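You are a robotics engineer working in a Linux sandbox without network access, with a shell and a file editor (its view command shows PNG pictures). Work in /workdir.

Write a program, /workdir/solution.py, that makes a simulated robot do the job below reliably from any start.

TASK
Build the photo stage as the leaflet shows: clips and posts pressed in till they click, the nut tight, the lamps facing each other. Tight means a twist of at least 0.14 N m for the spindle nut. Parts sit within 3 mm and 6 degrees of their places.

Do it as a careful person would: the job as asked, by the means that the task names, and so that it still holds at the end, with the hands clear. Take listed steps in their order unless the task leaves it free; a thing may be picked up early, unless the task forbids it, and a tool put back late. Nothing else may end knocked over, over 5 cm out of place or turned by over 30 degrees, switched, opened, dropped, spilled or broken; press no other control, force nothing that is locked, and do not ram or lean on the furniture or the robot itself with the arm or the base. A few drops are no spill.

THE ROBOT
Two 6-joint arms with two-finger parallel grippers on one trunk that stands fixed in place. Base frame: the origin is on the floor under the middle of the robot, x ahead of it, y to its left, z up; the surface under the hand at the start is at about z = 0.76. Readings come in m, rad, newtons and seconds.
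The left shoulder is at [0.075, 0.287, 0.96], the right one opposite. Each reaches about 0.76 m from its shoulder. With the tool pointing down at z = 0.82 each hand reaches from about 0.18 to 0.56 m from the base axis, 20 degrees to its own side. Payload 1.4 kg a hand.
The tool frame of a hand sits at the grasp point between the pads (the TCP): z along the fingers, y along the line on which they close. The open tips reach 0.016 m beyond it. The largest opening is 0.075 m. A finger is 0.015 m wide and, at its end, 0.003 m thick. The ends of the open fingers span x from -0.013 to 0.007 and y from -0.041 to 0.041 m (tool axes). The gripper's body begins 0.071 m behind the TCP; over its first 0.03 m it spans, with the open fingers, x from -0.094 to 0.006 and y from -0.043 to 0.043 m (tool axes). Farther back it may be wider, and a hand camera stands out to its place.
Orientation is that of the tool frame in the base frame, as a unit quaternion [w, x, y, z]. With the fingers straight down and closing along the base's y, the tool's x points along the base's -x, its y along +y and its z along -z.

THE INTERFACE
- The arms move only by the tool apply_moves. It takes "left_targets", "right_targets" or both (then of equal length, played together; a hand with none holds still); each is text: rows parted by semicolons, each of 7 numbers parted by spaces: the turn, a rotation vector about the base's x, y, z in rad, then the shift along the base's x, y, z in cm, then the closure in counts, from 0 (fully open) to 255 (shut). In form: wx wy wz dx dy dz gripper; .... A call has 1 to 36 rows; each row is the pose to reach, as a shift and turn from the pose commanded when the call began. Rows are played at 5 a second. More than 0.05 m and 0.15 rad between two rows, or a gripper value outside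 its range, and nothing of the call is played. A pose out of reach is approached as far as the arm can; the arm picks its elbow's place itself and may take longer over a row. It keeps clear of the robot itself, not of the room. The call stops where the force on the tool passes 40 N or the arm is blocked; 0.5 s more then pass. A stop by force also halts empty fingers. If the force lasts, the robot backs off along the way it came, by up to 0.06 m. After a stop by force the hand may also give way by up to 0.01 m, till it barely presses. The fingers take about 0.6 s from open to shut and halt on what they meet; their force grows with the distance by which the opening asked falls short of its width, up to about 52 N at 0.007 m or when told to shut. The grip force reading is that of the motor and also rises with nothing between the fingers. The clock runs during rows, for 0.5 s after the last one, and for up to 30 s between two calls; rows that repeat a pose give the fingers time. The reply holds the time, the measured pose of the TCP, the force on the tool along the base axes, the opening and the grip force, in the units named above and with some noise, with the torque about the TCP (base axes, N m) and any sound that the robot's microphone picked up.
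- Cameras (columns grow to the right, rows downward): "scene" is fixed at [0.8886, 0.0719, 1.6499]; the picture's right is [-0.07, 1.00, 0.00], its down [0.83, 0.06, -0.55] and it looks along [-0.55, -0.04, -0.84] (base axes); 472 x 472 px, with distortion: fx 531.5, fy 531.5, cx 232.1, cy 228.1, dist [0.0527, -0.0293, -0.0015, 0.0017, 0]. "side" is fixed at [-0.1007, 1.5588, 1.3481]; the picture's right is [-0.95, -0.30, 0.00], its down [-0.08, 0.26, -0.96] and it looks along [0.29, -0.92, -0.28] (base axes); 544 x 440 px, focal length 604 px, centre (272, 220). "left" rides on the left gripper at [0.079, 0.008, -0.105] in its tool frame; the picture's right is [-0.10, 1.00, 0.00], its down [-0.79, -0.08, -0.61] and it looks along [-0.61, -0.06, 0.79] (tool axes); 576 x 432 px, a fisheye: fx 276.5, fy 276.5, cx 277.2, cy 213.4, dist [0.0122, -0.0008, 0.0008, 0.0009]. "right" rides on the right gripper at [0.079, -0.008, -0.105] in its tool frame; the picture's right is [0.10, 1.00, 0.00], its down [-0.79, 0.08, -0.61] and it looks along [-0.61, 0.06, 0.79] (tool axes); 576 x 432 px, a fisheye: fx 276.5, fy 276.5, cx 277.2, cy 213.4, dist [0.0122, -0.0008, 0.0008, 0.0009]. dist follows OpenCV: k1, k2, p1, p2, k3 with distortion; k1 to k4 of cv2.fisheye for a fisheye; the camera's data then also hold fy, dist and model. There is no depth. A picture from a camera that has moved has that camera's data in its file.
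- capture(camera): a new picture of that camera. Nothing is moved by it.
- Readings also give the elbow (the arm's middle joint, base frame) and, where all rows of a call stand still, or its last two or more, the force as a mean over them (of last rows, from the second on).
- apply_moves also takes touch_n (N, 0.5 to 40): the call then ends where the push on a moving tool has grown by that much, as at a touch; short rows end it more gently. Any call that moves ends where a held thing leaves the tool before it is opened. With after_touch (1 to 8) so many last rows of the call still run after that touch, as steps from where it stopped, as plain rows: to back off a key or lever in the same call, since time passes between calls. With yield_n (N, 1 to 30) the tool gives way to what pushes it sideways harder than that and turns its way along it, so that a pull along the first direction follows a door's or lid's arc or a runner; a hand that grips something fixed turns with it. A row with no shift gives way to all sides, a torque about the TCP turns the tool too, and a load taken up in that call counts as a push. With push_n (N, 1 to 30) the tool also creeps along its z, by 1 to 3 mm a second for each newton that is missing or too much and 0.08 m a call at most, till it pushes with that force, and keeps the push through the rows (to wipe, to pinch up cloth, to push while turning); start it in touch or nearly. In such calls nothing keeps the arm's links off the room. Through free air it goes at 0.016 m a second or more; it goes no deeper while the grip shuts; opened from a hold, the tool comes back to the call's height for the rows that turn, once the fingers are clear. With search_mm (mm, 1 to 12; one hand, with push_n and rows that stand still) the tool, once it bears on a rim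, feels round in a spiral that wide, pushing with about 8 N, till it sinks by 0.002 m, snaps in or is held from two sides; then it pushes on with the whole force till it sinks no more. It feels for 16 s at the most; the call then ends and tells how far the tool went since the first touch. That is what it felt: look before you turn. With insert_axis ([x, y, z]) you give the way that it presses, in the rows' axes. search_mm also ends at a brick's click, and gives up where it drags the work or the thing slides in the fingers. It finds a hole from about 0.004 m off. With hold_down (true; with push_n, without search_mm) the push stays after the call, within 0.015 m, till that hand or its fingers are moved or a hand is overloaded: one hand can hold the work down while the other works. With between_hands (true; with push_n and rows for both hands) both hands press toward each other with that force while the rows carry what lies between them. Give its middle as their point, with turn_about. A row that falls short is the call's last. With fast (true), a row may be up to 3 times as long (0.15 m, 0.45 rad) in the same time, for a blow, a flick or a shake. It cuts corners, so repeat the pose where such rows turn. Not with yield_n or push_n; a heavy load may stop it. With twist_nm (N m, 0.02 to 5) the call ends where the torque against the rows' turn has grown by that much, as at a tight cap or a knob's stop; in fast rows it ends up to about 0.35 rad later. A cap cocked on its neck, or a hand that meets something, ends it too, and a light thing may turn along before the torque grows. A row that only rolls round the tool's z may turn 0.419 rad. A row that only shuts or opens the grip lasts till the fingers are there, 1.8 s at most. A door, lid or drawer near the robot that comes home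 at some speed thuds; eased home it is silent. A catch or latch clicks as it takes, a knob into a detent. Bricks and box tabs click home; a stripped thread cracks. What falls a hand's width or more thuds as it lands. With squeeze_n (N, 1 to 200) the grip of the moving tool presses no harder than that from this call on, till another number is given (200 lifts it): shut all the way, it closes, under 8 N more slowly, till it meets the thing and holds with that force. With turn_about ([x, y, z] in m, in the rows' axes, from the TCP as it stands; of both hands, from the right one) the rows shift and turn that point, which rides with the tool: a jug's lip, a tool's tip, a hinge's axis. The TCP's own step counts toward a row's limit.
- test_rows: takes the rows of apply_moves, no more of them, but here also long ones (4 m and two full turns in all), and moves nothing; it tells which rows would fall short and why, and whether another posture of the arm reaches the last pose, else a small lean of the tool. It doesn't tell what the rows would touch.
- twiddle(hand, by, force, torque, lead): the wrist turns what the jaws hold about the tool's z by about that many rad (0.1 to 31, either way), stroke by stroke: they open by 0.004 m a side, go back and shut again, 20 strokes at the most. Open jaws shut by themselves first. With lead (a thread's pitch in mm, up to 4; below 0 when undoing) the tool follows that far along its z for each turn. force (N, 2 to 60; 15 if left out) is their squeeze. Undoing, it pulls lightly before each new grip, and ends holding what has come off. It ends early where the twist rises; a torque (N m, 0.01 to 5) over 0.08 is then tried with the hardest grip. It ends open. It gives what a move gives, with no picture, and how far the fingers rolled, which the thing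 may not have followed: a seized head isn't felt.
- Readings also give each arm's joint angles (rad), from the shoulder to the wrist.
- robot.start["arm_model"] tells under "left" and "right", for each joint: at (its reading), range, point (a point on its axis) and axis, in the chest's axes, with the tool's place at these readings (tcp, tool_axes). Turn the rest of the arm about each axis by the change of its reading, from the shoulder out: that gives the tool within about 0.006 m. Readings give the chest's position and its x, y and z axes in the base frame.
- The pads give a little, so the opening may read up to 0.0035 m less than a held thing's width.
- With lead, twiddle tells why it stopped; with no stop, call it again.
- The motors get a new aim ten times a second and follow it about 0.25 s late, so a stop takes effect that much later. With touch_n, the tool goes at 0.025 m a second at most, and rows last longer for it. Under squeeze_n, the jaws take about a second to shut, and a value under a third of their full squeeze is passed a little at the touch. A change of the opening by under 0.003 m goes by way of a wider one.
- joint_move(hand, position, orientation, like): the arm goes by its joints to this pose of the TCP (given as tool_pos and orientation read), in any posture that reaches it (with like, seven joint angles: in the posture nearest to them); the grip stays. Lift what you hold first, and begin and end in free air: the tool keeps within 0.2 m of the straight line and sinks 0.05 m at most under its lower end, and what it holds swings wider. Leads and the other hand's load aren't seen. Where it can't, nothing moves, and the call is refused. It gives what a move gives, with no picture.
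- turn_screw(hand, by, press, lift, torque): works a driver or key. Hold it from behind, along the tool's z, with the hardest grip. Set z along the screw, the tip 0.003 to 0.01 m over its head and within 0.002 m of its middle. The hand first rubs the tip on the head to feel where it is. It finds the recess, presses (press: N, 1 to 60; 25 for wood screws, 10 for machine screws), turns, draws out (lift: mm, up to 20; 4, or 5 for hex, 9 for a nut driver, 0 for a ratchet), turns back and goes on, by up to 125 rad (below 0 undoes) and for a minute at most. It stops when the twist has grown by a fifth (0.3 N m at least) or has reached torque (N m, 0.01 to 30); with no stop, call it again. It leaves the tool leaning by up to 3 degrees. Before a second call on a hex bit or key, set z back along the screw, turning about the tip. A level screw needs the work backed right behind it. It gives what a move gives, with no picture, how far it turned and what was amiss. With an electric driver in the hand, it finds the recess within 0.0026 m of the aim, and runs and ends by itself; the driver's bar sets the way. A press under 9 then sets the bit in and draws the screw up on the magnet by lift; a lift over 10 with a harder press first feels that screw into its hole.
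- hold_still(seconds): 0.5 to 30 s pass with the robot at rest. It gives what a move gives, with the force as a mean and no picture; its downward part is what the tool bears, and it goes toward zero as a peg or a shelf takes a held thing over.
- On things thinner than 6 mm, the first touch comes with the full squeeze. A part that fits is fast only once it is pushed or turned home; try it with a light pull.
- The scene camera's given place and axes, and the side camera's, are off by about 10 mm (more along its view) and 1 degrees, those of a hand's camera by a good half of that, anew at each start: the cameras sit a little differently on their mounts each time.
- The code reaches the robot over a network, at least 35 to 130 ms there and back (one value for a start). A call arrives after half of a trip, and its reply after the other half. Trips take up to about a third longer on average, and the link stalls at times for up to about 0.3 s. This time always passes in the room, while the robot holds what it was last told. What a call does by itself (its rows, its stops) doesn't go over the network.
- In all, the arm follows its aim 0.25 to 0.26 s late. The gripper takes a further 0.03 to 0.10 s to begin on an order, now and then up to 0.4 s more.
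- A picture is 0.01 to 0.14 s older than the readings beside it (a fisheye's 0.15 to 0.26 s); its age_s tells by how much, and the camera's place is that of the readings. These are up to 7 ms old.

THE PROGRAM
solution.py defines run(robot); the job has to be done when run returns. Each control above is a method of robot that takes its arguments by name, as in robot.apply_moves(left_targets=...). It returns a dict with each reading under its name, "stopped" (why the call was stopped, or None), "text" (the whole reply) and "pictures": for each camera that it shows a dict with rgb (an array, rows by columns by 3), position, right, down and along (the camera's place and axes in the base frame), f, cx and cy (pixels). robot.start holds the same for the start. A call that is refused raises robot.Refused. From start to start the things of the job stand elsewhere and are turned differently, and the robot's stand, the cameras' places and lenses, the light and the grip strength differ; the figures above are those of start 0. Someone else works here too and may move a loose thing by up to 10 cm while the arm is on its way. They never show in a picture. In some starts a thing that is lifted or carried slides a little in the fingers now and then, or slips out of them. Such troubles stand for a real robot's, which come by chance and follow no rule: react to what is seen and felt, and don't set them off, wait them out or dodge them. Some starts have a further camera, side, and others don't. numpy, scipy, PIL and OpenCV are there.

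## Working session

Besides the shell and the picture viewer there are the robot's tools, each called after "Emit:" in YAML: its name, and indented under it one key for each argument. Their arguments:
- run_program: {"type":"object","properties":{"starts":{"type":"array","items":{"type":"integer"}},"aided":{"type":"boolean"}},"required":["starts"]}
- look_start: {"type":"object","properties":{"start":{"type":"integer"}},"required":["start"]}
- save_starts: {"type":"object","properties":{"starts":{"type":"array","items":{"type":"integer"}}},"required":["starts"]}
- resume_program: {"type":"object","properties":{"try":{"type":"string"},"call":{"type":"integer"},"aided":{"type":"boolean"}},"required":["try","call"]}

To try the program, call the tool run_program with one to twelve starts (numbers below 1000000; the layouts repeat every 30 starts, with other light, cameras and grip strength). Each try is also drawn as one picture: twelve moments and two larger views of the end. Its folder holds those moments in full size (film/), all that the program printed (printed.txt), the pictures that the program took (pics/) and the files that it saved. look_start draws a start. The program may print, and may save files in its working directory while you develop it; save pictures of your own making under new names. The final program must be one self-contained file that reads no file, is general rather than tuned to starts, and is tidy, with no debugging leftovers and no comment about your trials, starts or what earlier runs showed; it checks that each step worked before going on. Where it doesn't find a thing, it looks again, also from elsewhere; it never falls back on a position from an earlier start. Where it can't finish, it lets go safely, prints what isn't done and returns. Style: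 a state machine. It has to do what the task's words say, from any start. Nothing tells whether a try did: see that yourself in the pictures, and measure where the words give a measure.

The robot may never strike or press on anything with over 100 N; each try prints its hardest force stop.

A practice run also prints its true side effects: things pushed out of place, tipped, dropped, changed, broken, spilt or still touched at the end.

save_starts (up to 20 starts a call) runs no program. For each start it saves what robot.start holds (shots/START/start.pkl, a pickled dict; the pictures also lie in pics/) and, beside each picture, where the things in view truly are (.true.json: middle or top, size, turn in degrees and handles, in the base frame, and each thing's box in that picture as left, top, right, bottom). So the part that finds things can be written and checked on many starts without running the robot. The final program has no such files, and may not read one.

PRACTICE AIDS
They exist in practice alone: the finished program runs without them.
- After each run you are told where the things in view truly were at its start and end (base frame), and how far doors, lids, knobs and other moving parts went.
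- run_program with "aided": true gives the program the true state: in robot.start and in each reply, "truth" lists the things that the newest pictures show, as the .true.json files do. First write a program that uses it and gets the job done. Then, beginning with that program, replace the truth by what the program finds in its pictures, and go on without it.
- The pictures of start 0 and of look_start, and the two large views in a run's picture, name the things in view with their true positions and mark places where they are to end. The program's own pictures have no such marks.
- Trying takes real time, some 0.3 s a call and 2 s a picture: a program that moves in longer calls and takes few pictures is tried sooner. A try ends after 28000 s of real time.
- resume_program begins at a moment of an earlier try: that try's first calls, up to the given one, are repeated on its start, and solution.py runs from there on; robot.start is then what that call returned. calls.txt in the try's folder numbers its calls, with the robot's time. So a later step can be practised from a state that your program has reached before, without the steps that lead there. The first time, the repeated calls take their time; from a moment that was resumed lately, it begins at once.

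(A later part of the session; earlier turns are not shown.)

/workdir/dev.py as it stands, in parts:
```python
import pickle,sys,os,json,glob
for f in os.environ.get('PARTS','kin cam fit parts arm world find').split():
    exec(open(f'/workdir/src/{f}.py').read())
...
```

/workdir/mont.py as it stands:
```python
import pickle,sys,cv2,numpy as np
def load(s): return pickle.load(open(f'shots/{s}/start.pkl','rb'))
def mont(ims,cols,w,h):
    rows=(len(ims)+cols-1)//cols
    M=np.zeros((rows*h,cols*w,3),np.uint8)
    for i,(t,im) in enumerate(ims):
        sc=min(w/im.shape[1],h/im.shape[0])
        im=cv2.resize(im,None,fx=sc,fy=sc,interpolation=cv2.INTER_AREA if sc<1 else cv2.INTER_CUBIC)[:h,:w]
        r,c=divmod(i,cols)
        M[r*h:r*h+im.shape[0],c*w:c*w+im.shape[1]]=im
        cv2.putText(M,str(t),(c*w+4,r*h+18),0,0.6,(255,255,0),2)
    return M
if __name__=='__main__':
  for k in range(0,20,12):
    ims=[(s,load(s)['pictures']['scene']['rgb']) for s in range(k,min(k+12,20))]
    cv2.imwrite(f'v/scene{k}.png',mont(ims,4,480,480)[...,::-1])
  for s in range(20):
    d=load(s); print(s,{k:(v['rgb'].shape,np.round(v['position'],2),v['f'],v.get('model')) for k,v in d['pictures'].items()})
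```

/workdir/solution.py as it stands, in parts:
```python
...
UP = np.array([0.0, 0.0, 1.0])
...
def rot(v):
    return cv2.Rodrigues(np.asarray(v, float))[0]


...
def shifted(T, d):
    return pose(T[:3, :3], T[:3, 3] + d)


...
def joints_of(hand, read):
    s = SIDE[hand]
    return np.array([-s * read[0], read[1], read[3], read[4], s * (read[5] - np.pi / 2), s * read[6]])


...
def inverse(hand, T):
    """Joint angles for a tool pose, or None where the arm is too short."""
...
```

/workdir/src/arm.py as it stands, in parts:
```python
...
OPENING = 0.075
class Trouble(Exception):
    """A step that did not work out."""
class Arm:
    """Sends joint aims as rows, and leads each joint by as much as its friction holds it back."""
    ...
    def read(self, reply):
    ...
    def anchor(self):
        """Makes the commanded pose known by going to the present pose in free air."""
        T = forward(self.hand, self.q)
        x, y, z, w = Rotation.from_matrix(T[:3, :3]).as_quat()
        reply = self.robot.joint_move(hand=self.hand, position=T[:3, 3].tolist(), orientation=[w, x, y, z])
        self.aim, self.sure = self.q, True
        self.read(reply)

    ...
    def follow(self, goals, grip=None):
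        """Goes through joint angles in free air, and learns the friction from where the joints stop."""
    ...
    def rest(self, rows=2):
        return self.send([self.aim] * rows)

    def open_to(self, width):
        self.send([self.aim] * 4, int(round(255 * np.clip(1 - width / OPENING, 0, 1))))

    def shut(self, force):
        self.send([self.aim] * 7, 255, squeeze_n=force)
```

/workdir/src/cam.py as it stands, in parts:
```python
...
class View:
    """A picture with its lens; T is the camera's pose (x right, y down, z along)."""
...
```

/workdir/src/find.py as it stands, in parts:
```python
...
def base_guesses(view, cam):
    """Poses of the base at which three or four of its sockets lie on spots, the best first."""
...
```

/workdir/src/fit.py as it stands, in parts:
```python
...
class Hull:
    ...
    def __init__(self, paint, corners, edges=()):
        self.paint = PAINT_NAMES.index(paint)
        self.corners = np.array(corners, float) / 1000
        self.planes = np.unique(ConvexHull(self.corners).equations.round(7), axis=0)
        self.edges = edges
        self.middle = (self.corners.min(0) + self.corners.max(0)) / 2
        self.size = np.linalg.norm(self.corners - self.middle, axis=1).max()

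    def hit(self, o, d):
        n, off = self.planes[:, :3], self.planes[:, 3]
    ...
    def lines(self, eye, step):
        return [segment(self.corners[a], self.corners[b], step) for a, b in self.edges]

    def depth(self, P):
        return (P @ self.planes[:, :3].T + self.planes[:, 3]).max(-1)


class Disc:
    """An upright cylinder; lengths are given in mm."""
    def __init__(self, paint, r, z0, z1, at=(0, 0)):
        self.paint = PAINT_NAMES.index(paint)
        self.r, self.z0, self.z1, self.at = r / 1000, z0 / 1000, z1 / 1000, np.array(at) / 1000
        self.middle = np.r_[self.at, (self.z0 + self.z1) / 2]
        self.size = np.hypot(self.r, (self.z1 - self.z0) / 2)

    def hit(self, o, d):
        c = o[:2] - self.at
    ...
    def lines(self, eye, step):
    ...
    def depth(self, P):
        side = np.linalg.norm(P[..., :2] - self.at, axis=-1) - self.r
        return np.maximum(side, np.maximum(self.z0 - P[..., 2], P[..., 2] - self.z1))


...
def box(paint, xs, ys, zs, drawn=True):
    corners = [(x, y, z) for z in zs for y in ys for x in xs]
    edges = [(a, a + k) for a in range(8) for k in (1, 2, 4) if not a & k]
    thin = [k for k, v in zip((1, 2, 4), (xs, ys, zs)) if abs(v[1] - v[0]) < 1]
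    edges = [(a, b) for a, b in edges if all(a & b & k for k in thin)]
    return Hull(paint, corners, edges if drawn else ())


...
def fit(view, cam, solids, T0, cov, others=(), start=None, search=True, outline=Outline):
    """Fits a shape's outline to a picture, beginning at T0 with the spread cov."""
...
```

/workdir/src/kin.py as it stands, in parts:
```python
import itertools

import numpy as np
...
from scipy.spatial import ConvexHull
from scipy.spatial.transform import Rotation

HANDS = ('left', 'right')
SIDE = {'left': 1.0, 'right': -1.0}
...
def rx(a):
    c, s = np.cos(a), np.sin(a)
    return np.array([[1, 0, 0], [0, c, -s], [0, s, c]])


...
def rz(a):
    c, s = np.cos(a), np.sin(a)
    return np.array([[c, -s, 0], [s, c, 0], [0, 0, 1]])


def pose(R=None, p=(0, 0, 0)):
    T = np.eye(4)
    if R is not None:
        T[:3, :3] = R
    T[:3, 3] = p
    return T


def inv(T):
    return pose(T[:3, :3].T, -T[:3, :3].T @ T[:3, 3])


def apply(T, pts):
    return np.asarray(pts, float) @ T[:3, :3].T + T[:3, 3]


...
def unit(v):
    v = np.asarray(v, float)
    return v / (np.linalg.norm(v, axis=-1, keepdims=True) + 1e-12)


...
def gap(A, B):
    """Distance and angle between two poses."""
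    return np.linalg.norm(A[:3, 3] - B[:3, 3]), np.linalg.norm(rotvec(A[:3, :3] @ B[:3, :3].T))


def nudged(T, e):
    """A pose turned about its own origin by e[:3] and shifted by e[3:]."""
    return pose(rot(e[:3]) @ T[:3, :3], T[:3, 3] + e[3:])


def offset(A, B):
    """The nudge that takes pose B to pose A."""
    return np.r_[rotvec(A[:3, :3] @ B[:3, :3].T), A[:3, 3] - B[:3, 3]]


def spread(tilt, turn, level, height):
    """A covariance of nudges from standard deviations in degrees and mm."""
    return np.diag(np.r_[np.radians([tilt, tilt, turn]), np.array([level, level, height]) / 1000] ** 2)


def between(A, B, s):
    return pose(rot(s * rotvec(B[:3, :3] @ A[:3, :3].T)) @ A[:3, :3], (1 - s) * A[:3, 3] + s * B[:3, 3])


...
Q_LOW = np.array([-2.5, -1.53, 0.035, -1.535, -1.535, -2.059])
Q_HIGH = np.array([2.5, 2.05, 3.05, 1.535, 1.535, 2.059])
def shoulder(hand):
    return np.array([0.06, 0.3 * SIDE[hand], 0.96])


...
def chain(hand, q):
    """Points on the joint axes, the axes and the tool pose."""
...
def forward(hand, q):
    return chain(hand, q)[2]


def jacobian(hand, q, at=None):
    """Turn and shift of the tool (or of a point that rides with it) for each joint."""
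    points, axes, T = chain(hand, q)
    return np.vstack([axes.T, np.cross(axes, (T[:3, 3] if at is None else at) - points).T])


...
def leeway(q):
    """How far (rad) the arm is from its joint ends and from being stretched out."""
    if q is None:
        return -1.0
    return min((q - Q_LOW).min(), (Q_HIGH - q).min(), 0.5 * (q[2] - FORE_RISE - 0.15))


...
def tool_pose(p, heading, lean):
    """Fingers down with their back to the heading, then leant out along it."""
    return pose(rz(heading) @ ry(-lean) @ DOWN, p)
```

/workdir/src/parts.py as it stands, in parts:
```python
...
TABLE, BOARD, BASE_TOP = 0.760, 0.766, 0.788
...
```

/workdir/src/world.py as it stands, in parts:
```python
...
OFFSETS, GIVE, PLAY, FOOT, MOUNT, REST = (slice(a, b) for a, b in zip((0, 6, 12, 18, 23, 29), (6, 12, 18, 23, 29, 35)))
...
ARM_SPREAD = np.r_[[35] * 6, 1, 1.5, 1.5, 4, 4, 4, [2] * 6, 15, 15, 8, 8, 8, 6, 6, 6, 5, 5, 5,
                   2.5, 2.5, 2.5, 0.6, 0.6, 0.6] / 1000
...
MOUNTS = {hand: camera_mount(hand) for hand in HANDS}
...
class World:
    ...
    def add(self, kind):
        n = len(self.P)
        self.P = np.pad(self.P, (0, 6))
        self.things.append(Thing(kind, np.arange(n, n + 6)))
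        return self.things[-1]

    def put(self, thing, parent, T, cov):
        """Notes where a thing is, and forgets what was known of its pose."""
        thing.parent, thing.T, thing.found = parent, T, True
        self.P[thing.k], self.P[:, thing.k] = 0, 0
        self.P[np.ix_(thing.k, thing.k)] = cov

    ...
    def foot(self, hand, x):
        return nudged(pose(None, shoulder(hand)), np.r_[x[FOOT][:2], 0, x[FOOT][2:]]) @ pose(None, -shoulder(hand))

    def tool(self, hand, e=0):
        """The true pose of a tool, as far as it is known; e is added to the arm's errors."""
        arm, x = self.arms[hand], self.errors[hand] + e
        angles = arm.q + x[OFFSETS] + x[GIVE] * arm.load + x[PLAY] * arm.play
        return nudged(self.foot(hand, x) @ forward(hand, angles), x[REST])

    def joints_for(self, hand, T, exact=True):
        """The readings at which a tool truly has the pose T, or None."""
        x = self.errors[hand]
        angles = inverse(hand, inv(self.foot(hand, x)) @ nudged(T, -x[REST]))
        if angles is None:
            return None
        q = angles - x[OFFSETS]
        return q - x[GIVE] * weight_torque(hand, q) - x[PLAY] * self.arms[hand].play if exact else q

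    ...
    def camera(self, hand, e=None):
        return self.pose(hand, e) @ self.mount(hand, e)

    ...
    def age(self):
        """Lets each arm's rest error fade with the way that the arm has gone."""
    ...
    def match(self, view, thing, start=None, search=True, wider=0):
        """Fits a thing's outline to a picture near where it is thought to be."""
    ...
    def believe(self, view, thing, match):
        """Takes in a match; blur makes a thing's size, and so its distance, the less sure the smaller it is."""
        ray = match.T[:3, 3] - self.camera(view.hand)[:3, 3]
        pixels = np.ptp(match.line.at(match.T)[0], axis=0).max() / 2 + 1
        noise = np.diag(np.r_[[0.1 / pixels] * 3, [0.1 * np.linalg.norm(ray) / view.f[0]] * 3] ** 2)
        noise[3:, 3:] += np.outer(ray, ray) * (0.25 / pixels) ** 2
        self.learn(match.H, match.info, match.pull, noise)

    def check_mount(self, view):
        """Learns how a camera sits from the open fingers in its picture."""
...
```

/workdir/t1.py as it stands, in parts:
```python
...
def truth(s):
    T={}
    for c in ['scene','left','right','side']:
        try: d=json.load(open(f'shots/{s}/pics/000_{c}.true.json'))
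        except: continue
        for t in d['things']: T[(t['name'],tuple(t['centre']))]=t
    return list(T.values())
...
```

```bash
cd /workdir && cat > src/room.py <<'E'


# ---------------------------------------------------------------- keeping clear

STAND = [box('black', (-90, 158), (-450, 450), (790, 860))] + [Disc('black', 48, 860, 1000, (60, y)) for y in (-300, 300)]
RAISE = np.array([0, -1.0, 0, 1.0, 0, 0])


@functools.lru_cache(None)
def hand_balls(hand, width):
    """Balls (x, y, z, radius) that fill a hand, in its tool frame; the width is in mm."""
    balls = []
    for z in (16, 12, 8, 3, -3, -10, -18, -27, -37, -48, -60, -70):
        back, thick = max(-6 - (16 - z) * 0.885, -80), np.interp(z, (-70, -44, -14, 16), (27, 21, 8.5, 2.8))
        for x in np.linspace(back, 6.3, int((6.3 - back) / (6 + (16 - z) / 11)) + 1):
            balls += [(x, s * (width / 2 + y), z, 0) for s in (-1, 1) for y in (0, thick)]
    balls += [(x, y, -80, 11) for x in np.linspace(-85, -3, 6) for y in np.linspace(-37, 37, 6)]
    balls += [(-44, 0, z, 33) for z in (-110, -138, -166)] + [(x, 0, -116, 10) for x in range(-5, 75, 15)]
    balls.append((86, 8 * SIDE[hand], -114, 20))
    return np.array(balls) / 1000


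def skin(solids):
    """Balls of no size along the edges of a shape."""
    P = [line[0] for s in solids for line in s.lines(np.array([1.0, 0, 0]), 0.007)]
    P = np.concatenate(P + [s.corners for s in solids if isinstance(s, Hull)])
    return np.c_[P, np.zeros(len(P))]


def moved(T, balls):
    return np.c_[apply(T, balls[:, :3]), balls[:, 3]]


def arm_balls(hand, q):
    P, axes, _ = chain(hand, q)
    links = [np.linspace(P[1], P[2], 6)[2:], np.linspace(P[2], P[3], 6), [(P[3] + P[4]) / 2, P[4] + 0.04 * axes[4]]]
    return np.c_[np.concatenate(links), np.full(12, 0.036)]


class Room:
    """What one hand has to keep clear of, as things stand now; "but" leaves things out."""

    def __init__(self, world, hand, but=(), other=True):
        self.world, self.hand = world, hand
        bodies = [(STAND, np.eye(4))]
        bodies += [(t.solids, world.pose(t)) for t in world.things if t.found and t.parent != hand and t not in but]
        self.solids = [(s, inv(T)) for solids, T in bodies for s in solids if s.thick]
        self.middles = np.array([apply(inv(T), s.middle) for s, T in self.solids])
        self.sizes = np.array([s.size for s, _ in self.solids])
        self.load = [moved(t.T, skin(t.solids)) for t in world.things if t.found and t.parent == hand and t not in but]
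        self.other = None
        if other:
            mate = world.arms[OTHER[hand]]
            self.other = self.balls(mate.hand, mate.q, world.tool(mate.hand), mate.width)

    def balls(self, hand, q, T, width, load=()):
        return np.concatenate([moved(T, b) for b in [hand_balls(hand, round(width * 1000))] + list(load)]
                              + [arm_balls(hand, q)])

    def clearance(self, q, width, T=None, far=0.03):
        """The least gap between the hand with its load and anything else, up to far."""
        T = self.world.rough_tool(self.hand, q) if T is None else T
        balls = self.balls(self.hand, q, T, width, self.load)
        P, r = balls[:, :3], balls[:, 3]
        least = min(far, (P[:, 2] - r).min() - TABLE)
        near = cdist(self.middles, P) - r - self.sizes[:, None] < least
        for i in np.flatnonzero(near.any(1)):
            solid, into = self.solids[i]
            least = min(least, (solid.depth(apply(into, P[near[i]])) - r[near[i]]).min())
        upper = np.flatnonzero(r > 0)[:-12]
        least = min(least, (cdist(P[upper], P[-12:-7]) - r[upper, None]).min() - 0.03)
        if self.other is not None and np.linalg.norm(P.mean(0) - self.other[:, :3].mean(0)) < 0.6:
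            least = min(least, (cdist(P, self.other[:, :3]) - r[:, None] - self.other[:, 3]).min() - 0.003)
        return least

    def passable(self, a, b, width, margin):
        n = int(np.abs((b - a) * [0.6, 0.6, 0.5, 0.3, 0.25, 0.15]).sum() / 0.02) + 2
        order = sorted(range(1, n), key=lambda i: -(i & -i))
        return all(self.clearance(a + (b - a) * i / n, width) >= margin for i in order)

    def route(self, a, b, width):
        """Corners of a free way between two sets of joint angles, or None."""
        margin = min(0.02, 0.8 * self.clearance(a, width), 0.8 * self.clearance(b, width))
        margin = margin if margin > 0 else 1.3 * margin - 0.001
        lifts = sorted(itertools.product((0, 0.15, 0.35, 0.6), repeat=2), key=sum)
        ways = [[a + i * RAISE] * (i > 0) + [b + j * RAISE] * (j > 0) for i, j in lifts]
        rng = np.random.default_rng(0)
        for _ in range(60):
            via = (a + b) / 2 + rng.uniform(0.1, 0.9) * RAISE + rng.normal(0, 0.3, 6)
            ways.append([a + rng.uniform(0, 0.4) * RAISE, via, b + rng.uniform(0, 0.4) * RAISE])
        for way in ways:
            way = [a] + [np.clip(q, Q_LOW + 0.05, Q_HIGH - 0.05) for q in way] + [b]
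            if all(leeway(q) > 0 and self.clearance(q, width) >= margin for q in way[1:-1]) and \
                    all(self.passable(p, q, width, margin) for p, q in zip(way, way[1:])):
                return way
        return None


def viewpoints(world, hand, target, near, far, count=150, leans=(-0.5, 0.7), seed=0):
    """Joint angles and tool poses from which a hand's camera has a point in the free part of its picture."""
    rng = np.random.default_rng(seed)
    out = np.arctan2(*(target - shoulder(hand))[1::-1])
    for _ in range(count):
        R = tool_pose((0, 0, 0), out + rng.uniform(-1.8, 1.8), rng.uniform(*leans))[:3, :3] @ rx(rng.uniform(-0.4, 0.4))
        ray = R @ unit([-rng.uniform(0.12, 0.36), rng.uniform(-0.2, 0.2), 1])
        T = pose(R, target - ray * rng.uniform(near, far) - R @ MOUNTS[hand][:3, 3])
        q = world.joints_for(hand, T, False)
        if leeway(q) > 0.08:
            yield q, T
E
cat > src/body.py <<'E'


# ---------------------------------------------------------------- moving and looking

def park_pose(hand):
    return tool_pose([0.27, 0.47 * SIDE[hand], 1.06], 0.6 * SIDE[hand], 0.1)


class Body:
    """The robot with what it knows: free moves, exact moves and pictures."""

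    def __init__(self, robot):
        self.robot = robot
        self.arms = {hand: Arm(robot, hand) for hand in HANDS}
        self.world = World(self.arms)

    def travel(self, hand, q, but=()):
        """Goes to joint angles by a free way."""
        arm = self.arms[hand]
        for _ in range(3):
            if not arm.sure:
                arm.anchor()
            way = Room(self.world, hand, but).route(arm.q, q, arm.width)
            if way is None:
                raise Trouble('no free way for the %s hand' % hand)
            goals = []
            for a, b in zip(way, way[1:]):
                sweep = np.abs((b - a) * [0.5, 0.5, 0.45, 0.25, 0.2, 0.2]).max()
                n = int(sweep / 0.024) + 2
                goals += [a + (b - a) * (0.5 - 0.5 * np.cos(np.pi * (i + 1) / n)) for i in range(n)]
            if arm.follow(goals):
                self.world.age()
                return
        raise Trouble('the %s hand was stopped on its way' % hand)

    def travel_to(self, hand, T, but=()):
        q = self.world.joints_for(hand, T)
        if leeway(q) < 0:
            raise Trouble('out of reach of the %s hand' % hand)
        self.travel(hand, q, but)

    def park(self, hand):
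        if gap(self.world.tool(hand), park_pose(hand))[0] > 0.05:
            self.travel_to(hand, park_pose(hand))

    def glide(self, hand, T, step=0.012):
        """Moves a tool along a straight line."""
        arm, start = self.arms[hand], self.world.tool(hand)
        far, turn = gap(start, T)
        n = int(max(far / step, turn / 0.06)) + 1
        goals = [self.world.joints_for(hand, between(start, T, np.sin(np.pi / 2 * (i + 1) / n))) for i in range(n)]
        if min(leeway(q) for q in goals) < -0.03:
            raise Trouble('out of reach of the %s hand' % hand)
        done = arm.follow(goals)
        self.world.age()
        return done

    def settle(self, hand, T, within=0.0004, point=(0, 0, 0), tries=5):
        """Corrects a tool's pose until a point that rides with it is where it should be."""
        for i in range(tries + 1):
            now = self.world.tool(hand)
            miss = np.linalg.norm(apply(now, point) - apply(T, point))
            if i == tries or miss < within and gap(now, T)[1] < 20 * within:
                break
            q = self.world.joints_for(hand, T)
            if q is None or not self.arms[hand].follow([q]):
                break
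        self.world.age()
        return miss

    def look(self, hand):
        arm = self.arms[hand]
        for _ in range(4):
            before = arm.q
            arm.rest(1)
            if np.abs(arm.q - before).max() < 0.002:
                break
        self.world.age()
        view = View(self.robot.capture(camera=hand)['pictures'][hand])
        view.hand = hand
        return view
E
python - <<'E'
s=open('/workdir/src/kin.py').read()
s=s.replace('import itertools\n','import functools\nimport itertools\n').replace("from scipy.spatial.transform","from scipy.spatial.distance import cdist\nfrom scipy.spatial.transform").replace("UP = np","OTHER = {'left': 'right', 'right': 'left'}\nUP = np")
open('/workdir/src/kin.py','w').write(s)
s=open('/workdir/src/fit.py').read()
s=s.replace("        self.size = np.linalg.norm(self.corners - self.middle, axis=1).max()\n","        self.size = np.linalg.norm(self.corners - self.middle, axis=1).max()\n        self.thick = np.ptp(self.corners, axis=0).min() > 0.0005\n")
s=s.replace("        self.size = np.hypot(self.r, (self.z1 - self.z0) / 2)\n","        self.size = np.hypot(self.r, (self.z1 - self.z0) / 2)\n        self.thick = self.z1 - self.z0 > 0.0005\n")
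open('/workdir/src/fit.py','w').write(s)
s=open('/workdir/src/world.py').read()
s=s.replace('''    def joints_for(''','''    def rough_tool(self, hand, q):
        x = self.errors[hand]
        return self.foot(hand, x) @ forward(hand, q + x[OFFSETS])

    def joints_for(''')
open('/workdir/src/world.py','w').write(s)
s=open('/workdir/dev.py').read()
s=s.replace("arm world find'","arm world find room body survey'")
open('/workdir/dev.py','w').write(s)
E
cat > src/survey.py <<'E'


# ---------------------------------------------------------------- getting one's bearings

class Surveyor(Body):
    """Learns the arms' errors from pictures of the base, and finds things."""

    def __init__(self, robot):
        super().__init__(robot)
        self.base = self.world.add('base')
        self.shots = []

    def calibrate_mount(self, hand):
        for lean, y in ((1.0, 0.25), (1.2, 0.4), (0.8, 0.15), (1.4, 0.3)):
            self.travel_to(hand, tool_pose([0.42, y * SIDE[hand], 1.1], 0, lean))
            if self.world.check_mount(self.look(hand)):
                return
        raise Trouble('the %s camera does not show its fingers' % hand)

    def sight_base(self, view, searching):
        """Takes in the base from a picture; searching, also where it is far from where it was thought to be."""
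        world, base, cam = self.world, self.base, self.world.camera(view.hand)
        matches = [world.match(view, base)] if base.found else []
        if searching and not any(m.quality > 0.75 for m in matches):
            for T in base_guesses(view, cam):
                guess = fit(view, cam, base.solids, T, spread(2, 1, 3, 5), world.bodies(base))
                if guess.quality > 0.6 and not base.found:
                    yaw = np.arctan2(guess.T[1, 0], guess.T[0, 0])
                    world.put(base, None, pose(rz(yaw), np.r_[guess.T[:2, 3], BASE_TOP]), spread(0.05, 10, 50, 0.3))
                if guess.quality > 0.6:
                    matches.append(world.match(view, base, guess.T, False))
        best = max(matches, key=lambda m: m.quality, default=None)
        if best is None or best.quality < 0.6 or best.count < 60:
            return False
        world.believe(view, base, best)
        return True

    def shoot(self, hand):
        """A picture that is kept, with the arm's state, to be gone over again."""
        view = self.look(hand)
        self.shots.append((view, {h: copy.copy(arm) for h, arm in self.arms.items()}))
        return view

    def calibrate(self, hand, count=7):
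        world, taken = self.world, []
        for x, y, heading in ((0.33, 0.1, 0), (0.33, 0.0, -0.2), (0.33, 0.2, 0.2), (0.42, 0.1, 0), (0.3, 0.1, 0)):
            self.travel_to(hand, tool_pose([x, y + 0.04 * SIDE[hand], 1.04], heading - 0.2 * SIDE[hand], 0.25))
            if self.sight_base(self.shoot(hand), True):
                taken.append(self.arms[hand].q)
                break
        else:
            raise Trouble('the base is not to be seen')
        room = Room(world, hand)
        choices = [q for q, T in viewpoints(world, hand, world.pose(self.base)[:3, 3], 0.24, 0.36, 400)
                   if T[2, 3] > 0.94 and T[0, 3] < world.pose(self.base)[0, 3] + 0.03
                   and room.clearance(q, OPENING, far=0.05) > 0.04]
        tried = list(taken)
        while len(taken) < count and len(tried) < 2 * count and choices:
            apart = cdist(np.array(choices) * [2, 1.5, 1.5, 1, 1, 0.5], np.array(tried) * [2, 1.5, 1.5, 1, 1, 0.5])
            tried.append(choices.pop(apart.min(1).argmax()))
            self.travel(hand, tried[-1])
            if self.sight_base(self.shoot(hand), True):
                taken.append(tried[-1])
        if len(taken) < 4:
            raise Trouble('too few pictures of the base')

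    def review(self):
        """Goes over the kept pictures again, now that the errors are roughly known."""
        world, now = self.world, dict(self.arms)
        for hand in HANDS:
            k = np.delete(world.k[hand], MOUNT)
            world.P[k], world.P[:, k] = 0, 0
            world.P[k, k] = (np.delete(ARM_SPREAD, MOUNT) * 0.7) ** 2
        world.put(self.base, None, self.base.T, spread(0.05, 1, 5, 0.3))
        for view, arms in self.shots:
            self.arms.update(arms)
            world.age()
            self.sight_base(view, True)
        self.arms.update(now)
        world.age()
E
sed -i 's/^import functools/import copy\nimport functools/' src/kin.py
cat > src/rec.py <<'E'


# ---- dev only
import pickle,time,traceback
class Rec:
    def __init__(s,robot):
        s.r=robot; s.start=robot.start; s.Refused=robot.Refused; s.log=[]; s.n=0; s.t0=time.time()
    def __getattr__(s,name):
        f=getattr(s.r,name)
        def call(**kw):
            try: r=f(**kw)
            except s.Refused as e:
                print('REFUSED',name,e); raise
            s.n+=1
            k={a:b for a,b in r.items() if a!='pictures'}
            k['pictures']={c:{a:b for a,b in p.items() if a!='rgb'} for c,p in r.get('pictures',{}).items()}
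            s.log.append(dict(n=s.n,name=name,kw=kw,reply=k))
            if r.get('stopped') or any('reach' in a for a in r): print(s.n,'STOP',r.get('stopped'),[a for a in r if 'reach' in a])
            return r
        return call
    def note(s,**kw): s.log.append(dict(n=s.n,name='note',**kw))
    def save(s): pickle.dump(s.log,open('log.pkl','wb')); print('calls',s.n,'wall',round(time.time()-s.t0))
_send=Arm.send
def send(self,aims,grip=None,**o):
    q0=self.q; r=_send(self,aims,grip,**o)
    if isinstance(self.robot,Rec): self.robot.note(kind='send',hand=self.hand,q0=q0,q=self.q,aim=self.aim,rows=len(aims),width=self.width,f=self.reply[self.hand+'_wrist_force'],t=self.reply[self.hand+'_ft_torque'])
    return r
Arm.send=send
_look=Body.look
def look(self,hand,tag=None):
    v=_look(self,hand); w=self.world
    if isinstance(self.robot,Rec):
        v.n=self.robot.n
        self.robot.note(kind='look',hand=hand,tag=tag or getattr(self,'tag',None),cam=w.camera(hand),tools={h:w.tool(h) for h in HANDS},
          arms={h:{k:x for k,x in a.__dict__.items() if k not in('robot','reply')} for h,a in self.arms.items()},errors=copy.deepcopy(w.errors),P=w.P.astype(np.float32),
          things=[(t.kind,t.found,t.parent if not isinstance(t.parent,Thing) else w.things.index(t.parent),t.T.copy(),w.pose(t)) for t in w.things])
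    return v
Body.look=look
E
cat > build.sh <<'E'
#!/bin/bash
cd /workdir/src; cat kin.py cam.py fit.py parts.py arm.py world.py find.py room.py body.py survey.py $(for f in "$@"; do echo $f.py; done) > ../solution.py; cd ..; python -c "import solution"
E
chmod +x build.sh
python - <<'E'
from t1 import *
for t in truth(7): print(t)
E
```

```text
{'name': 'stage base', 'centre': [0.442, 0.0, 0.795], 'size': [0.24, 0.17, 0.059], 'yaw': -90.0, 'tilt': 0, 'foot_top_z': [0.766, 0.825], 'box': [245, 234, 390, 299]}
{'name': 'bearing ring', 'centre': [0.57, 0.188, 0.765], 'size': [0.052, 0.052, 0.01], 'yaw': -75.0, 'tilt': 0, 'foot_top_z': [0.76, 0.77], 'box': [303, 227, 326, 237]}
{'name': 'white platter', 'centre': [0.26, 0.246, 0.774], 'size': [0.12, 0.12, 0.017], 'yaw': -24.0, 'tilt': 0, 'foot_top_z': [0.766, 0.783]}
{'name': 'red plinth', 'centre': [0.243, -0.331, 0.781], 'size': [0.054, 0.054, 0.033], 'yaw': 119.0, 'tilt': 10, 'foot_top_z': [0.758, 0.803], 'box': [305, 350, 351, 403]}
{'name': 'green backdrop', 'centre': [0.437, 0.293, 0.826], 'size': [0.17, 0.003, 0.12], 'yaw': 0.0, 'tilt': 2, 'foot_top_z': [0.766, 0.886], 'box': [212, 174, 274, 226]}
{'name': 'lamp head', 'centre': [0.3, -0.074, 0.784], 'size': [0.036, 0.046, 0.036], 'yaw': 27.0, 'tilt': 0, 'foot_top_z': [0.766, 0.802], 'box': [247, 272, 283, 305]}
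{'name': 'orange filter', 'centre': [0.417, -0.261, 0.791], 'size': [0.01, 0.038, 0.051], 'yaw': -90.0, 'tilt': 2, 'foot_top_z': [0.766, 0.817], 'box': [388, 292, 413, 323]}
{'name': 'lamp head', 'centre': [0.323, -0.366, 0.778], 'size': [0.036, 0.046, 0.036], 'yaw': -144.0, 'tilt': 0, 'foot_top_z': [0.76, 0.796], 'box': [376, 349, 422, 399]}
{'name': 'blue filter', 'centre': [0.417, -0.197, 0.791], 'size': [0.01, 0.038, 0.051], 'yaw': -90.0, 'tilt': 3, 'foot_top_z': [0.766, 0.817], 'box': [360, 278, 383, 306]}
{'name': 'spindle nut', 'centre': [0.236, -0.132, 0.772], 'size': [0.026, 0.026, 0.012], 'yaw': 124.0, 'tilt': 0, 'foot_top_z': [0.766, 0.778], 'box': [242, 310, 255, 322]}
{'name': 'yellow card clip', 'centre': [0.572, -0.271, 0.777], 'size': [0.024, 0.02, 0.034], 'yaw': 4.0, 'tilt': 0, 'foot_top_z': [0.76, 0.794], 'box': [469, 287, 491, 313]}
{'name': 'yellow card clip', 'centre': [0.589, -0.124, 0.777], 'size': [0.024, 0.02, 0.034], 'yaw': 162.0, 'tilt': 0, 'foot_top_z': [0.76, 0.794], 'box': [419, 258, 429, 279]}
{'name': 'lamp post', 'centre': [0.494, -0.172, 0.811], 'size': [0.014, 0.014, 0.085], 'yaw': -90.0, 'tilt': 0, 'foot_top_z': [0.769, 0.854], 'box': [393, 244, 404, 288]}
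{'name': 'lamp post', 'centre': [0.494, -0.208, 0.811], 'size': [0.014, 0.014, 0.085], 'yaw': -90.0, 'tilt': 0, 'foot_top_z': [0.769, 0.854], 'box': [409, 250, 420, 296]}
{'name': 'grey kit board', 'centre': [0.382, 0.0, 0.771], 'size': [0.64, 0.32, 0.022], 'yaw': -90.0, 'tilt': 0, 'foot_top_z': [0.76, 0.782], 'box': [205, 216, 488, 377]}
{'name': 'cross screwdriver', 'centre': [0.554, -0.385, 0.771], 'size': [0.172, 0.026, 0.023], 'yaw': 3.0, 'tilt': 0, 'foot_top_z': [0.76, 0.783], 'box': [492, 329, 544, 364]}
```

```bash
cd /workdir && cat > src/e3.py <<'E'
KIND={'bearing ring':'ring','white platter':'platter','spindle nut':'nut','red plinth':'plinth','lamp post':'post','yellow card clip':'clip','lamp head':'lamp','orange filter':'orange','blue filter':'blue','green backdrop':'backdrop'}
SHAPES.update(ring=[Disc('white',26,0,10)],platter=[Disc('white',60,0,5),Disc('white',15,5,17)],nut=[Disc('brass',13,0,12)],plinth=[Disc('red',27,0,33)],
  post=[Disc('steel',7,0,85)],clip=[box('yellow',(-12,12),(-10,10),(0,34))],lamp=[box('slate',(-18,18),(-23,23),(0,36))],orange=[box('orange',(-5,5),(-19,19),(0,51))],blue=[box('blue',(-5,5),(-19,19),(0,51))],
  backdrop=[box('green',(-85,85),(-1.5,1.5),(0,120))])
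# tip height, width, headings relative to yaw
GR=dict(ring=(2.5,52,None),platter=(8,32,None),nut=(2.5,26,None),plinth=(14,54,None),post=(52,14,None),clip=(18,24,(90,-90)),lamp=(14,46,(0,180)),orange=(38,10,(90,-90)),blue=(38,10,(90,-90)),backdrop=(98,3,(0,180)))
DIRS=dict(ring=[(0.2,0,-1),(1,0,.2)],platter=[(.3,0,-1),(1,0,.05),(1,0,.6)],nut=[(.3,0,-1),(1,0,.3),(1,0,-.5)],plinth=[(.15,0,-1),(1,0,-1)],post=[(1,0,0),(1,0,-1),(-1,.4,-.2)],
  clip=[(1,0,-.1),(.5,.5,-1),(1,1,-.2),(.1,1,-.5),(0,0,-1)],lamp=[(1,0,0),(.1,0,-1),(1,.8,-.5),(-1,.3,-.5),(.2,1,-.5)],orange=[(1,0,0),(1,1,-.5),(.1,1,-.5),(.5,-1,-.5)],backdrop=[(.3,1,-.2)])
def work(robot):
    S=Surveyor(robot); w=S.world
    for h in HANDS: S.arms[h].anchor()
    for h in HANDS: S.tag='mount'; S.calibrate_mount(h)
    S.park('right')
    for h in HANDS:
        S.tag='cal'; S.calibrate(h); S.park(h)
    T={}
    for e in [robot.start]+[l['reply'] for l in robot.log if 'reply' in l]:
        for t in e.get('truth') or []: T[(t['name'],tuple(np.round(t['centre'],2)))]=t
    b=[t for t in T.values() if t['name']=='stage base'][0]
    S.review()
    TB=pose(rz(np.radians(b['yaw']+90)),b['centre'][:2]+[BASE_TOP]); G=w.pose(S.base)@inv(TB)
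    print('base',offset(w.pose(S.base),TB).round(4))
    for h in HANDS: print(h,(w.errors[h]*1000).round(1).tolist())
    parts=[]
    for t in T.values():
        if t['name'] in KIND:
            th=w.add(KIND[t['name']]); th.tilt=t['tilt']
            w.put(th,None,G@pose(rz(np.radians(t['yaw'])),t['centre'][:2]+[t['foot_top_z'][0]]),spread(1,1,1,1)); parts.append(th)
    robot.note(kind='G',G=G)
    for h in HANDS:
        S.tag='survey'
        for x,y,hd in ((0.27,0.42,0.2),(0.42,0.3,0)):
            S.travel_to(h,tool_pose([x,y*SIDE[h]+.05,1.04],hd*SIDE[h],0.15)); S.look(h)
        S.park(h)
    # stiffness
    for h in HANDS:
        a=S.arms[h]; p=apply(w.pose(S.base),[-.05,.05*SIDE[h],0.016]); X=tool_pose(p,-.6*SIDE[h],0.15)
        S.travel_to(h,shifted(X,[0,0,.06])); a.shut(30); S.glide(h,shifted(X,[0,0,.01])); S.settle(h,shifted(X,[0,0,.01]))
        for k in range(1,9):
            S.glide(h,shifted(X,[0,0,.01-.002*k])); robot.note(kind='touch',hand=h,goal=shifted(X,[0,0,.01-.002*k]),T=w.tool(h),strain=a.strain)
            if w.tool(h)[2,3]-(X[2,3]+.01-.002*k)>.003: break
        a0=a.aim.copy(); J=jacobian(h,a.q)
        for F in (3,6,9,12,16,20,25,12,0):
            ok=a.send([a0+J[5]*-F/STIFFNESS]*3); robot.note(kind='press',hand=h,F=F,T=w.tool(h),q=a.q,aim=a.aim,f=a.reply[h+'_wrist_force'],t=a.reply[h+'_ft_torque'])
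            if not ok: break
        S.glide(h,shifted(X,[0,0,.06])); a.open_to(OPENING); S.park(h)
    done=set()
    order=['clip','lamp','orange','post','nut','plinth','ring','platter','backdrop']
    for kind in order:
      for th in [p for p in parts if p.kind==kind and p.tilt<4]:
        if kind in done: continue
        try:
            tip,wd,hds=GR[kind]; P=w.pose(th); yaw=np.arctan2(P[1,0],P[0,0]); best=None; op=min(OPENING,wd/1000+.022)
            for h in HANDS:
                room=Room(w,h,but=[th]); out=np.arctan2(*(P[:3,3]-shoulder(h))[1::-1])
                for hd in ([yaw+np.radians(d) for d in hds] if hds else out+np.radians([0,-30,30,-60,60,-90,90])):
                    for lean in np.radians([0,10,20,28,35,42]):
                        X=tool_pose([0,0,0],hd,lean); z=X[:3,2]
                        X[:3,3]=P[:3,3]+[0,0,tip/1000+.008*np.cos(lean)+.0063*np.sin(lean)]-.008*z
                        qs=[w.joints_for(h,shifted(X,[0,0,d])) for d in (0,.04,.06)]
                        lw=min(leeway(q) for q in qs)
                        if lw<.03: continue
                        c=room.clearance(qs[0],op,X)
                        sc=min(lw,.2)-.1*lean+(0 if c>.002 else -1)+min(c,.01)*5
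                        if best is None or sc>best[0]: best=(sc,h,X,c,lean)
            if best is None or best[0]<-.5: print(kind,'no grasp',best and best[3]); continue
            _,h,X,c,lean=best; a=S.arms[h]; o=OTHER[h]
            S.travel_to(h,shifted(X,[0,0,.06])); S.tag=kind+' pre'; S.look(h); a.open_to(op)
            S.glide(h,shifted(X,[0,0,.025])); m1=S.settle(h,shifted(X,[0,0,.025])); S.look(h)
            S.glide(h,X); m2=S.settle(h,X,.0006); a.shut(25)
            print(kind,h,'lean',round(lean,2),'miss',round(m1*1000,2),round(m2*1000,2),'width',a.width,a.reply[h+'_finger_force'])
            w.put(th,h,inv(w.tool(h))@P,spread(1,1,1,1)); X=w.tool(h)
            S.glide(h,shifted(X,[0,0,.02])); S.glide(h,shifted(X,[0,0,.06])); S.tag=kind+' own'; S.look(h)
            mid=(np.min([s.middle for s in th.solids],0)+np.max([s.middle for s in th.solids],0))/2; rng=np.random.default_rng(1)
            for d in DIRS[kind]:
                d=unit(np.array(d,float)); cands=[]
                if hds is None: d=th.T[:3,:3].T@unit([1,0,0]-th.T[:3,2]*th.T[0,2])*d[0]+np.cross(UP,th.T[:3,:3].T@unit([1,0,0]-th.T[:3,2]*th.T[0,2]))*d[1]+UP*d[2]
                rh=Room(w,h,other=False); ro=Room(w,o,but=[th],other=False)
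                for _ in range(2500):
                    Th=tool_pose([rng.uniform(.33,.48),rng.uniform(-.1,.1),rng.uniform(1.0,1.12)],-SIDE[h]*rng.uniform(-.5,2.2),rng.uniform(0,1.9)); Th[:3,:3]=Th[:3,:3]@rz(rng.uniform(-1.8,1.8))
                    qh=w.joints_for(h,Th,False)
                    if leeway(qh)<.1: continue
                    c=apply(Th@th.T,mid); ray=-(Th@th.T)[:3,:3]@d
                    for _ in range(4):
                        loc=unit([-.22,0,1]); ax=np.cross(loc,ray); R=rot(ray*rng.uniform(-3.2,3.2))@rot(unit(ax)*np.arccos(loc@ray)); r=rng.uniform(.07,.12)+th.solids[0].size*.8
                        To=pose(R,c-ray*r-R@MOUNTS[o][:3,3]); qo=w.joints_for(o,To,False)
                        if leeway(qo)>.1: cands.append((r*10+.1*np.abs(qh-a.q).sum()+.1*np.abs(qo-S.arms[o].q).sum(),qh,qo,Th,To))
                for _,qh,qo,Th,To in sorted(cands,key=lambda c:c[0])[:150]:
                    ro.other=rh.balls(h,qh,Th,a.width,rh.load)
                    if ro.clearance(qo,OPENING)>.015 and rh.clearance(qh,a.width)>.025: break
                else: print(kind,d,'no view'); continue
                if Room(w,h).clearance(qh,a.width)<.02: S.park(o)
                S.travel(h,qh); S.travel(o,qo); S.tag=kind+' show'; S.look(o)
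            S.park(o); S.travel_to(h,shifted(X,[0,0,.05])); S.settle(h,shifted(X,[0,0,.05])); S.glide(h,shifted(X,[0,0,.022])); S.settle(h,shifted(X,[0,0,.022])); S.glide(h,shifted(X,[0,0,.001]))
            a.open_to(op); w.put(th,None,P,spread(1,1,1,1)); S.glide(h,shifted(X,[0,0,.06])); a.open_to(OPENING); S.park(h); done.add(kind)
        except Trouble as e:
            print(kind,'trouble',e)
            if th.parent: return
def run(robot):
    robot=Rec(robot)
    try: work(robot)
    except Exception: traceback.print_exc(file=__import__('sys').stdout)
    robot.save()
E
./build.sh rec e3
cat > fake.py <<'E'
"""kinematic stand-in for the robot, for dry runs"""
import numpy as np,pickle,json,sys,time
import solution as Z
from mont import load
def truth(s):
    T={}
    for c in ['scene','left','right','side']:
        try: d=json.load(open(f'/workdir/shots/{s}/pics/000_{c}.true.json'))
        except: continue
        for t in d['things']: T[(t['name'],tuple(t['centre']))]=t
    return list(T.values())
class Fake:
    class Refused(Exception): pass
    def __init__(s,n):
        s.start=load(n); s.start['truth']=truth(n); s.t=0
        s.q={h:Z.joints_of(h,s.start[h+'_joint angles']) for h in Z.HANDS}; s.aim=dict(s.q); s.w={h:.075 for h in Z.HANDS}
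    def reply(s):
        r=dict(stopped=None,time=s.t,pictures={},text='')
        for h in Z.HANDS:
            q=s.q[h];T=Z.forward(h,q);x,y,z,w=Z.Rotation.from_matrix(T[:3,:3]).as_quat();k=Z.SIDE[h]
            r.update({h+'_tool_pos':T[:3,3],h+'_orientation':[w,x,y,z],h+'_width':s.w[h],h+'_wrist_force':[0,0,0],h+'_ft_torque':[0,0,0],h+'_finger_force':0,h+'_joint angles':[-k*q[0],q[1],0,q[2],q[3],k*q[4]+np.pi/2,k*q[5]]})
        return r
    def joint_move(s,hand,position,orientation):
        w,x,y,z=orientation; s.aim[hand]=Z.inverse(hand,Z.pose(Z.Rotation.from_quat([x,y,z,w]).as_matrix(),position)); return s.reply()
    def apply_moves(s,**k):
        for h in Z.HANDS:
            if h+'_targets' in k:
                rows=np.array([r.split() for r in k[h+'_targets'].split(';')],float); A=Z.forward(h,s.aim[h]); last=A; s.t+=.2*len(rows)+.5
                for r in rows:
                    T=Z.nudged(A,r[:6]*[1,1,1,.01,.01,.01]); g=Z.gap(T,last); last=T; assert g[0]<.05 and g[1]<.15
                    s.aim[h]=Z.inverse(h,T); s.q[h]=np.clip(s.q[h],s.aim[h]-Z.FRICTION_AHEAD*1.1,s.aim[h]+Z.FRICTION_BACK*.9); s.w[h]=.075*(1-r[6]/255)
        return s.reply()
    def capture(s,camera): return dict(pictures={camera:s.start['pictures'][camera]})
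if __name__=='__main__':
    f=Fake(int(sys.argv[1])); b=[t for t in f.start['truth'] if t['name']=='stage base'][0]
    def sb(self,view,searching):
        self.world.put(self.base,None,Z.pose(Z.rz(np.radians(b['yaw']+90)),b['centre'][:2]+[.788]),Z.spread(1,1,1,1)); return True
    Z.Surveyor.sight_base=sb; Z.World.check_mount=lambda s,v:True
    Z.run(f); print(f.t)
E
time python fake.py 7
```

```text
Traceback (most recent call last):
  File "/workdir/solution.py", line 1305, in run
    try: work(robot)
         ~~~~^^^^^^^
  File "/workdir/solution.py", line 1217, in work
    S.park('right')
    ~~~~~~^^^^^^^^^
  File "/workdir/solution.py", line 1049, in park
    self.travel_to(hand, park_pose(hand))
    ~~~~~~~~~~~~~~^^^^^^^^^^^^^^^^^^^^^^^
  File "/workdir/solution.py", line 1044, in travel_to
    raise Trouble('out of reach of the %s hand' % hand)
solution.Trouble: out of reach of the right hand
calls 8 wall 0
8.8
real	0m1.082s
user	0m1.113s
sys	0m0.183s
```

```bash
cd /workdir && python - <<'E'
from dev import *
for lean in (-.6,-.3,0,.15,.3,.5,.7):
    row=[]
    for r in np.arange(.12,.68,.05):
        zs=[z for z in np.arange(.77,1.3,.01) if leeway(inverse('left',tool_pose([.06+r,.3,z],0,lean)))>.06]
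        row.append('%.2f-%.2f'%(min(zs),max(zs)) if zs else '    -    ')
    print('%5.2f'%lean,' '.join(row))
print('     ',' '.join('%9.2f'%r for r in np.arange(.12,.68,.05)))
E
wc -l src/*.py
```

```text
-0.60 0.77-0.93 0.77-0.92 0.77-0.89 0.77-0.85 0.77-0.77     -         -         -         -         -         -         -    
-0.30 0.77-0.96 0.77-0.96 0.77-0.96 0.77-0.94 0.77-0.91 0.77-0.85     -         -         -         -         -         -    
 0.00 0.77-0.99 0.77-1.01 0.77-1.01 0.77-1.01 0.77-1.00 0.77-0.97 0.77-0.93 0.77-0.85     -         -         -         -    
 0.15 0.77-1.01 0.77-1.03 0.77-1.05 0.77-1.05 0.77-1.04 0.77-1.02 0.77-0.99 0.77-0.94 0.77-0.77     -         -         -    
 0.30 0.79-1.03 0.77-1.06 0.77-1.08 0.77-1.08 0.77-1.08 0.77-1.07 0.77-1.04 0.77-1.00 0.77-0.91     -         -         -    
 0.50 0.83-1.07 0.80-1.11 0.77-1.13 0.77-1.14 0.77-1.14 0.77-1.13 0.77-1.11 0.77-1.07 0.77-1.01 0.77-0.92     -         -    
 0.70 0.85-1.12 0.85-1.16 0.82-1.18 0.77-1.19 0.77-1.20 0.77-1.19 0.77-1.17 0.77-1.13 0.77-1.09 0.77-1.02 0.77-0.92     -    
           0.12      0.17      0.22      0.27      0.32      0.37      0.42      0.47      0.52      0.57      0.62      0.67
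  100 src/arm.py
   81 src/body.py
   69 src/cam.py
   47 src/e1.py
   49 src/e2.py
  103 src/e3.py
   59 src/find.py
  272 src/fit.py
  186 src/kin.py
   48 src/parts.py
   38 src/rec.py
  109 src/room.py
   80 src/survey.py
  162 src/world.py
 1403 total
```

```bash
cd /workdir && sed -i 's/return tool_pose(\[0.27, 0.47 \* SIDE\[hand\], 1.06\], 0.6 \* SIDE\[hand\], 0.1)/return tool_pose([0.28, 0.47 * SIDE[hand], 1.05], 0.6 * SIDE[hand], 0.4)/' src/body.py && sed -i 's/y + 0.04 \* SIDE\[hand\], 1.04\], heading - 0.2 \* SIDE\[hand\], 0.25/y + 0.04 * SIDE[hand], 1.03], heading - 0.2 * SIDE[hand], 0.3/' src/survey.py && sed -i 's/+.05,1.04\],hd\*SIDE\[h\],0.15/+.05,1.0],hd*SIDE[h],0.15/' src/e3.py && ./build.sh rec e3 && for s in 7 2; do time python fake.py $s; done
```

```text
Traceback (most recent call last):
  File "/workdir/solution.py", line 1305, in run
    try: work(robot)
         ~~~~^^^^^^^
  File "/workdir/solution.py", line 1219, in work
    S.tag='cal'; S.calibrate(h); S.park(h)
                 ~~~~~~~~~~~^^^
  File "/workdir/solution.py", line 1151, in calibrate
    raise Trouble('too few pictures of the base')
solution.Trouble: too few pictures of the base
calls 12 wall 1
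16.5
Traceback (most recent call last):
  File "/workdir/solution.py", line 1305, in run
    try: work(robot)
         ~~~~^^^^^^^
  File "/workdir/solution.py", line 1219, in work
    S.tag='cal'; S.calibrate(h); S.park(h)
                 ~~~~~~~~~~~^^^
  File "/workdir/solution.py", line 1151, in calibrate
    raise Trouble('too few pictures of the base')
solution.Trouble: too few pictures of the base
calls 12 wall 1
16.099999999999998
real	0m1.235s
user	0m1.320s
sys	0m0.124s

real	0m1.189s
user	0m1.326s
sys	0m0.076s
```

```bash
cd /workdir && python - <<'E'
s=open('/workdir/src/room.py').read()
old=s[s.index('def arm_balls'):s.index('class Room')]
new='''def arm_balls(hand, q):
    """Balls along the wrist and the forearm, then five along the upper arm."""
    P, axes, _ = chain(hand, q)
    links = [[P[4] + 0.04 * axes[4], (P[3] + P[4]) / 2], np.linspace(P[3], P[2], 6)[:-1], np.linspace(P[2], P[1], 6)[:-1]]
    return np.c_[np.concatenate(links), np.full(12, 0.036)]


'''
s=s.replace(old,new)
old=s[s.index("        P, r = balls[:, :3], balls[:, 3]"):s.index('        return least\n')]
new='''        P, r = balls[:-5, :3], balls[:-5, 3]
        least = min(far, (P[:, 2] - r).min() - TABLE, balls_gap(balls[:-12], balls[-5:]))
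        near = cdist(self.middles, P) - r - self.sizes[:, None] < least
        for i in np.flatnonzero(near.any(1)):
            solid, into = self.solids[i]
            least = min(least, (solid.depth(apply(into, P[near[i]])) - r[near[i]]).min())
        if self.other is not None and balls_gap(balls[::4], self.other[::4]) < 0.1:
            least = min(least, balls_gap(balls, self.other) - 0.003)
'''
s=s.replace(old,new)
s=s.replace('def arm_balls(','''def balls_gap(A, B):
    return (cdist(A[:, :3], B[:, :3]) - A[:, 3:] - B[:, 3]).min()


def arm_balls(''')
open('/workdir/src/room.py','w').write(s)
E
./build.sh rec e3 && for s in 7 2; do time python fake.py $s; done
```

```text
Traceback (most recent call last):
  File "/workdir/solution.py", line 1308, in run
    try: work(robot)
         ~~~~^^^^^^^
  File "/workdir/solution.py", line 1222, in work
    S.tag='cal'; S.calibrate(h); S.park(h)
                 ~~~~~~~~~~~^^^
  File "/workdir/solution.py", line 1136, in calibrate
    self.travel_to(hand, tool_pose([x, y + 0.04 * SIDE[hand], 1.03], heading - 0.2 * SIDE[hand], 0.3))
    ~~~~~~~~~~~~~~^^^^^^^^^^^^^^^^^^^^^^^^^^^^^^^^^^^^^^^^^^^^^^^^^^^^^^^^^^^^^^^^^^^^^^^^^^^^^^^^^^^^
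  File "/workdir/solution.py", line 1047, in travel_to
    raise Trouble('out of reach of the %s hand' % hand)
solution.Trouble: out of reach of the right hand
calls 32 wall 1
60.90000000000002
Traceback (most recent call last):
  File "/workdir/solution.py", line 1308, in run
    try: work(robot)
         ~~~~^^^^^^^
  File "/workdir/solution.py", line 1222, in work
    S.tag='cal'; S.calibrate(h); S.park(h)
                 ~~~~~~~~~~~^^^
  File "/workdir/solution.py", line 1136, in calibrate
    self.travel_to(hand, tool_pose([x, y + 0.04 * SIDE[hand], 1.03], heading - 0.2 * SIDE[hand], 0.3))
    ~~~~~~~~~~~~~~^^^^^^^^^^^^^^^^^^^^^^^^^^^^^^^^^^^^^^^^^^^^^^^^^^^^^^^^^^^^^^^^^^^^^^^^^^^^^^^^^^^^
  File "/workdir/solution.py", line 1047, in travel_to
    raise Trouble('out of reach of the %s hand' % hand)
solution.Trouble: out of reach of the right hand
calls 32 wall 1
62.90000000000002
real	0m1.366s
user	0m1.524s
sys	0m0.056s

real	0m1.414s
user	0m1.542s
sys	0m0.080s
```

```bash
cd /workdir && python - <<'E'
s=open('/workdir/src/survey.py').read()
old=s[s.index("        for x, y, heading in ((0.33"):s.index("            if self.sight_base(self.shoot(hand), True):\n                taken.append(self.arms")]
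new='''        for x, y in ((0.47, 0.1), (0.47, -0.05), (0.47, 0.25), (0.35, 0.1), (0.58, 0.1)):
            self.overlook(hand, world.pose(self.base)[:3, 3] if self.base.found and x == 0.47 and y == 0.1
                          else np.array([x, y, BASE_TOP]))
'''
s=s.replace(old,new)
s=s.replace('''    def calibrate(self''','''    def overlook(self, hand, target):
        """Goes high over a place, to look down on it as steeply as may be."""
        room = Room(self.world, hand)
        views = [(unit(target - (T @ MOUNTS[hand])[:3, 3])[2] + 0.1 * abs(q[5]), q)
                 for q, T in viewpoints(self.world, hand, target, 0.33, 0.42, 500, (-0.1, 0.7)) if T[2, 3] > 0.96]
        for _, q in sorted(views, key=lambda view: view[0]):
            if room.clearance(q, OPENING, far=0.05) > 0.04:
                return self.travel(hand, q)
        raise Trouble('no view for the %s hand' % hand)

    def calibrate(self''')
open('/workdir/src/survey.py','w').write(s)
E
./build.sh rec e3 && for s in 7 2; do time python fake.py $s; done
```

```text
base [0. 0. 0. 0. 0. 0.]
left [0.0, 0.0, 0.0, 0.0, 0.0, 0.0, 1.0, 2.0, 2.0, 7.0, 7.0, 7.0, -3.0, -1.6, -0.5, -2.0, -3.3, -4.6, 0.0, 0.0, 0.0, 0.0, 0.0, 0.0, 0.0, 0.0, 0.0, 0.0, 0.0, 0.0, 0.0, 0.0, 0.0, 0.0, 0.0]
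right [0.0, 0.0, 0.0, 0.0, 0.0, 0.0, 1.0, 2.0, 2.0, 7.0, 7.0, 7.0, -3.0, -1.6, -0.5, -2.0, -3.3, -4.6, 0.0, 0.0, 0.0, 0.0, 0.0, 0.0, 0.0, 0.0, 0.0, 0.0, 0.0, 0.0, 0.0, 0.0, 0.0, 0.0, 0.0]
clip right lean 0.0 miss 0.2 0.21 width 0.0 0
clip trouble no free way for the left hand
calls 142 wall 13
264.20000000000005
base [0. 0. 0. 0. 0. 0.]
left [0.0, 0.0, 0.0, 0.0, 0.0, 0.0, 1.0, 2.0, 2.0, 7.0, 7.0, 7.0, -3.0, -1.6, -0.5, -2.0, -3.3, -4.6, 0.0, 0.0, 0.0, 0.0, 0.0, 0.0, 0.0, 0.0, 0.0, 0.0, 0.0, 0.0, 0.0, 0.0, 0.0, 0.0, 0.0]
right [0.0, 0.0, 0.0, 0.0, 0.0, 0.0, 1.0, 2.0, 2.0, 7.0, 7.0, 7.0, -3.0, -1.6, -0.5, -2.0, -3.3, -4.6, 0.0, 0.0, 0.0, 0.0, 0.0, 0.0, 0.0, 0.0, 0.0, 0.0, 0.0, 0.0, 0.0, 0.0, 0.0, 0.0, 0.0]
clip right lean 0.49 miss 0.33 0.24 width 0.0 0
clip trouble no free way for the left hand
calls 143 wall 20
270.5000000000001
real	0m13.750s
user	0m13.849s
sys	0m0.105s

real	0m21.108s
user	0m21.173s
sys	0m0.128s
```

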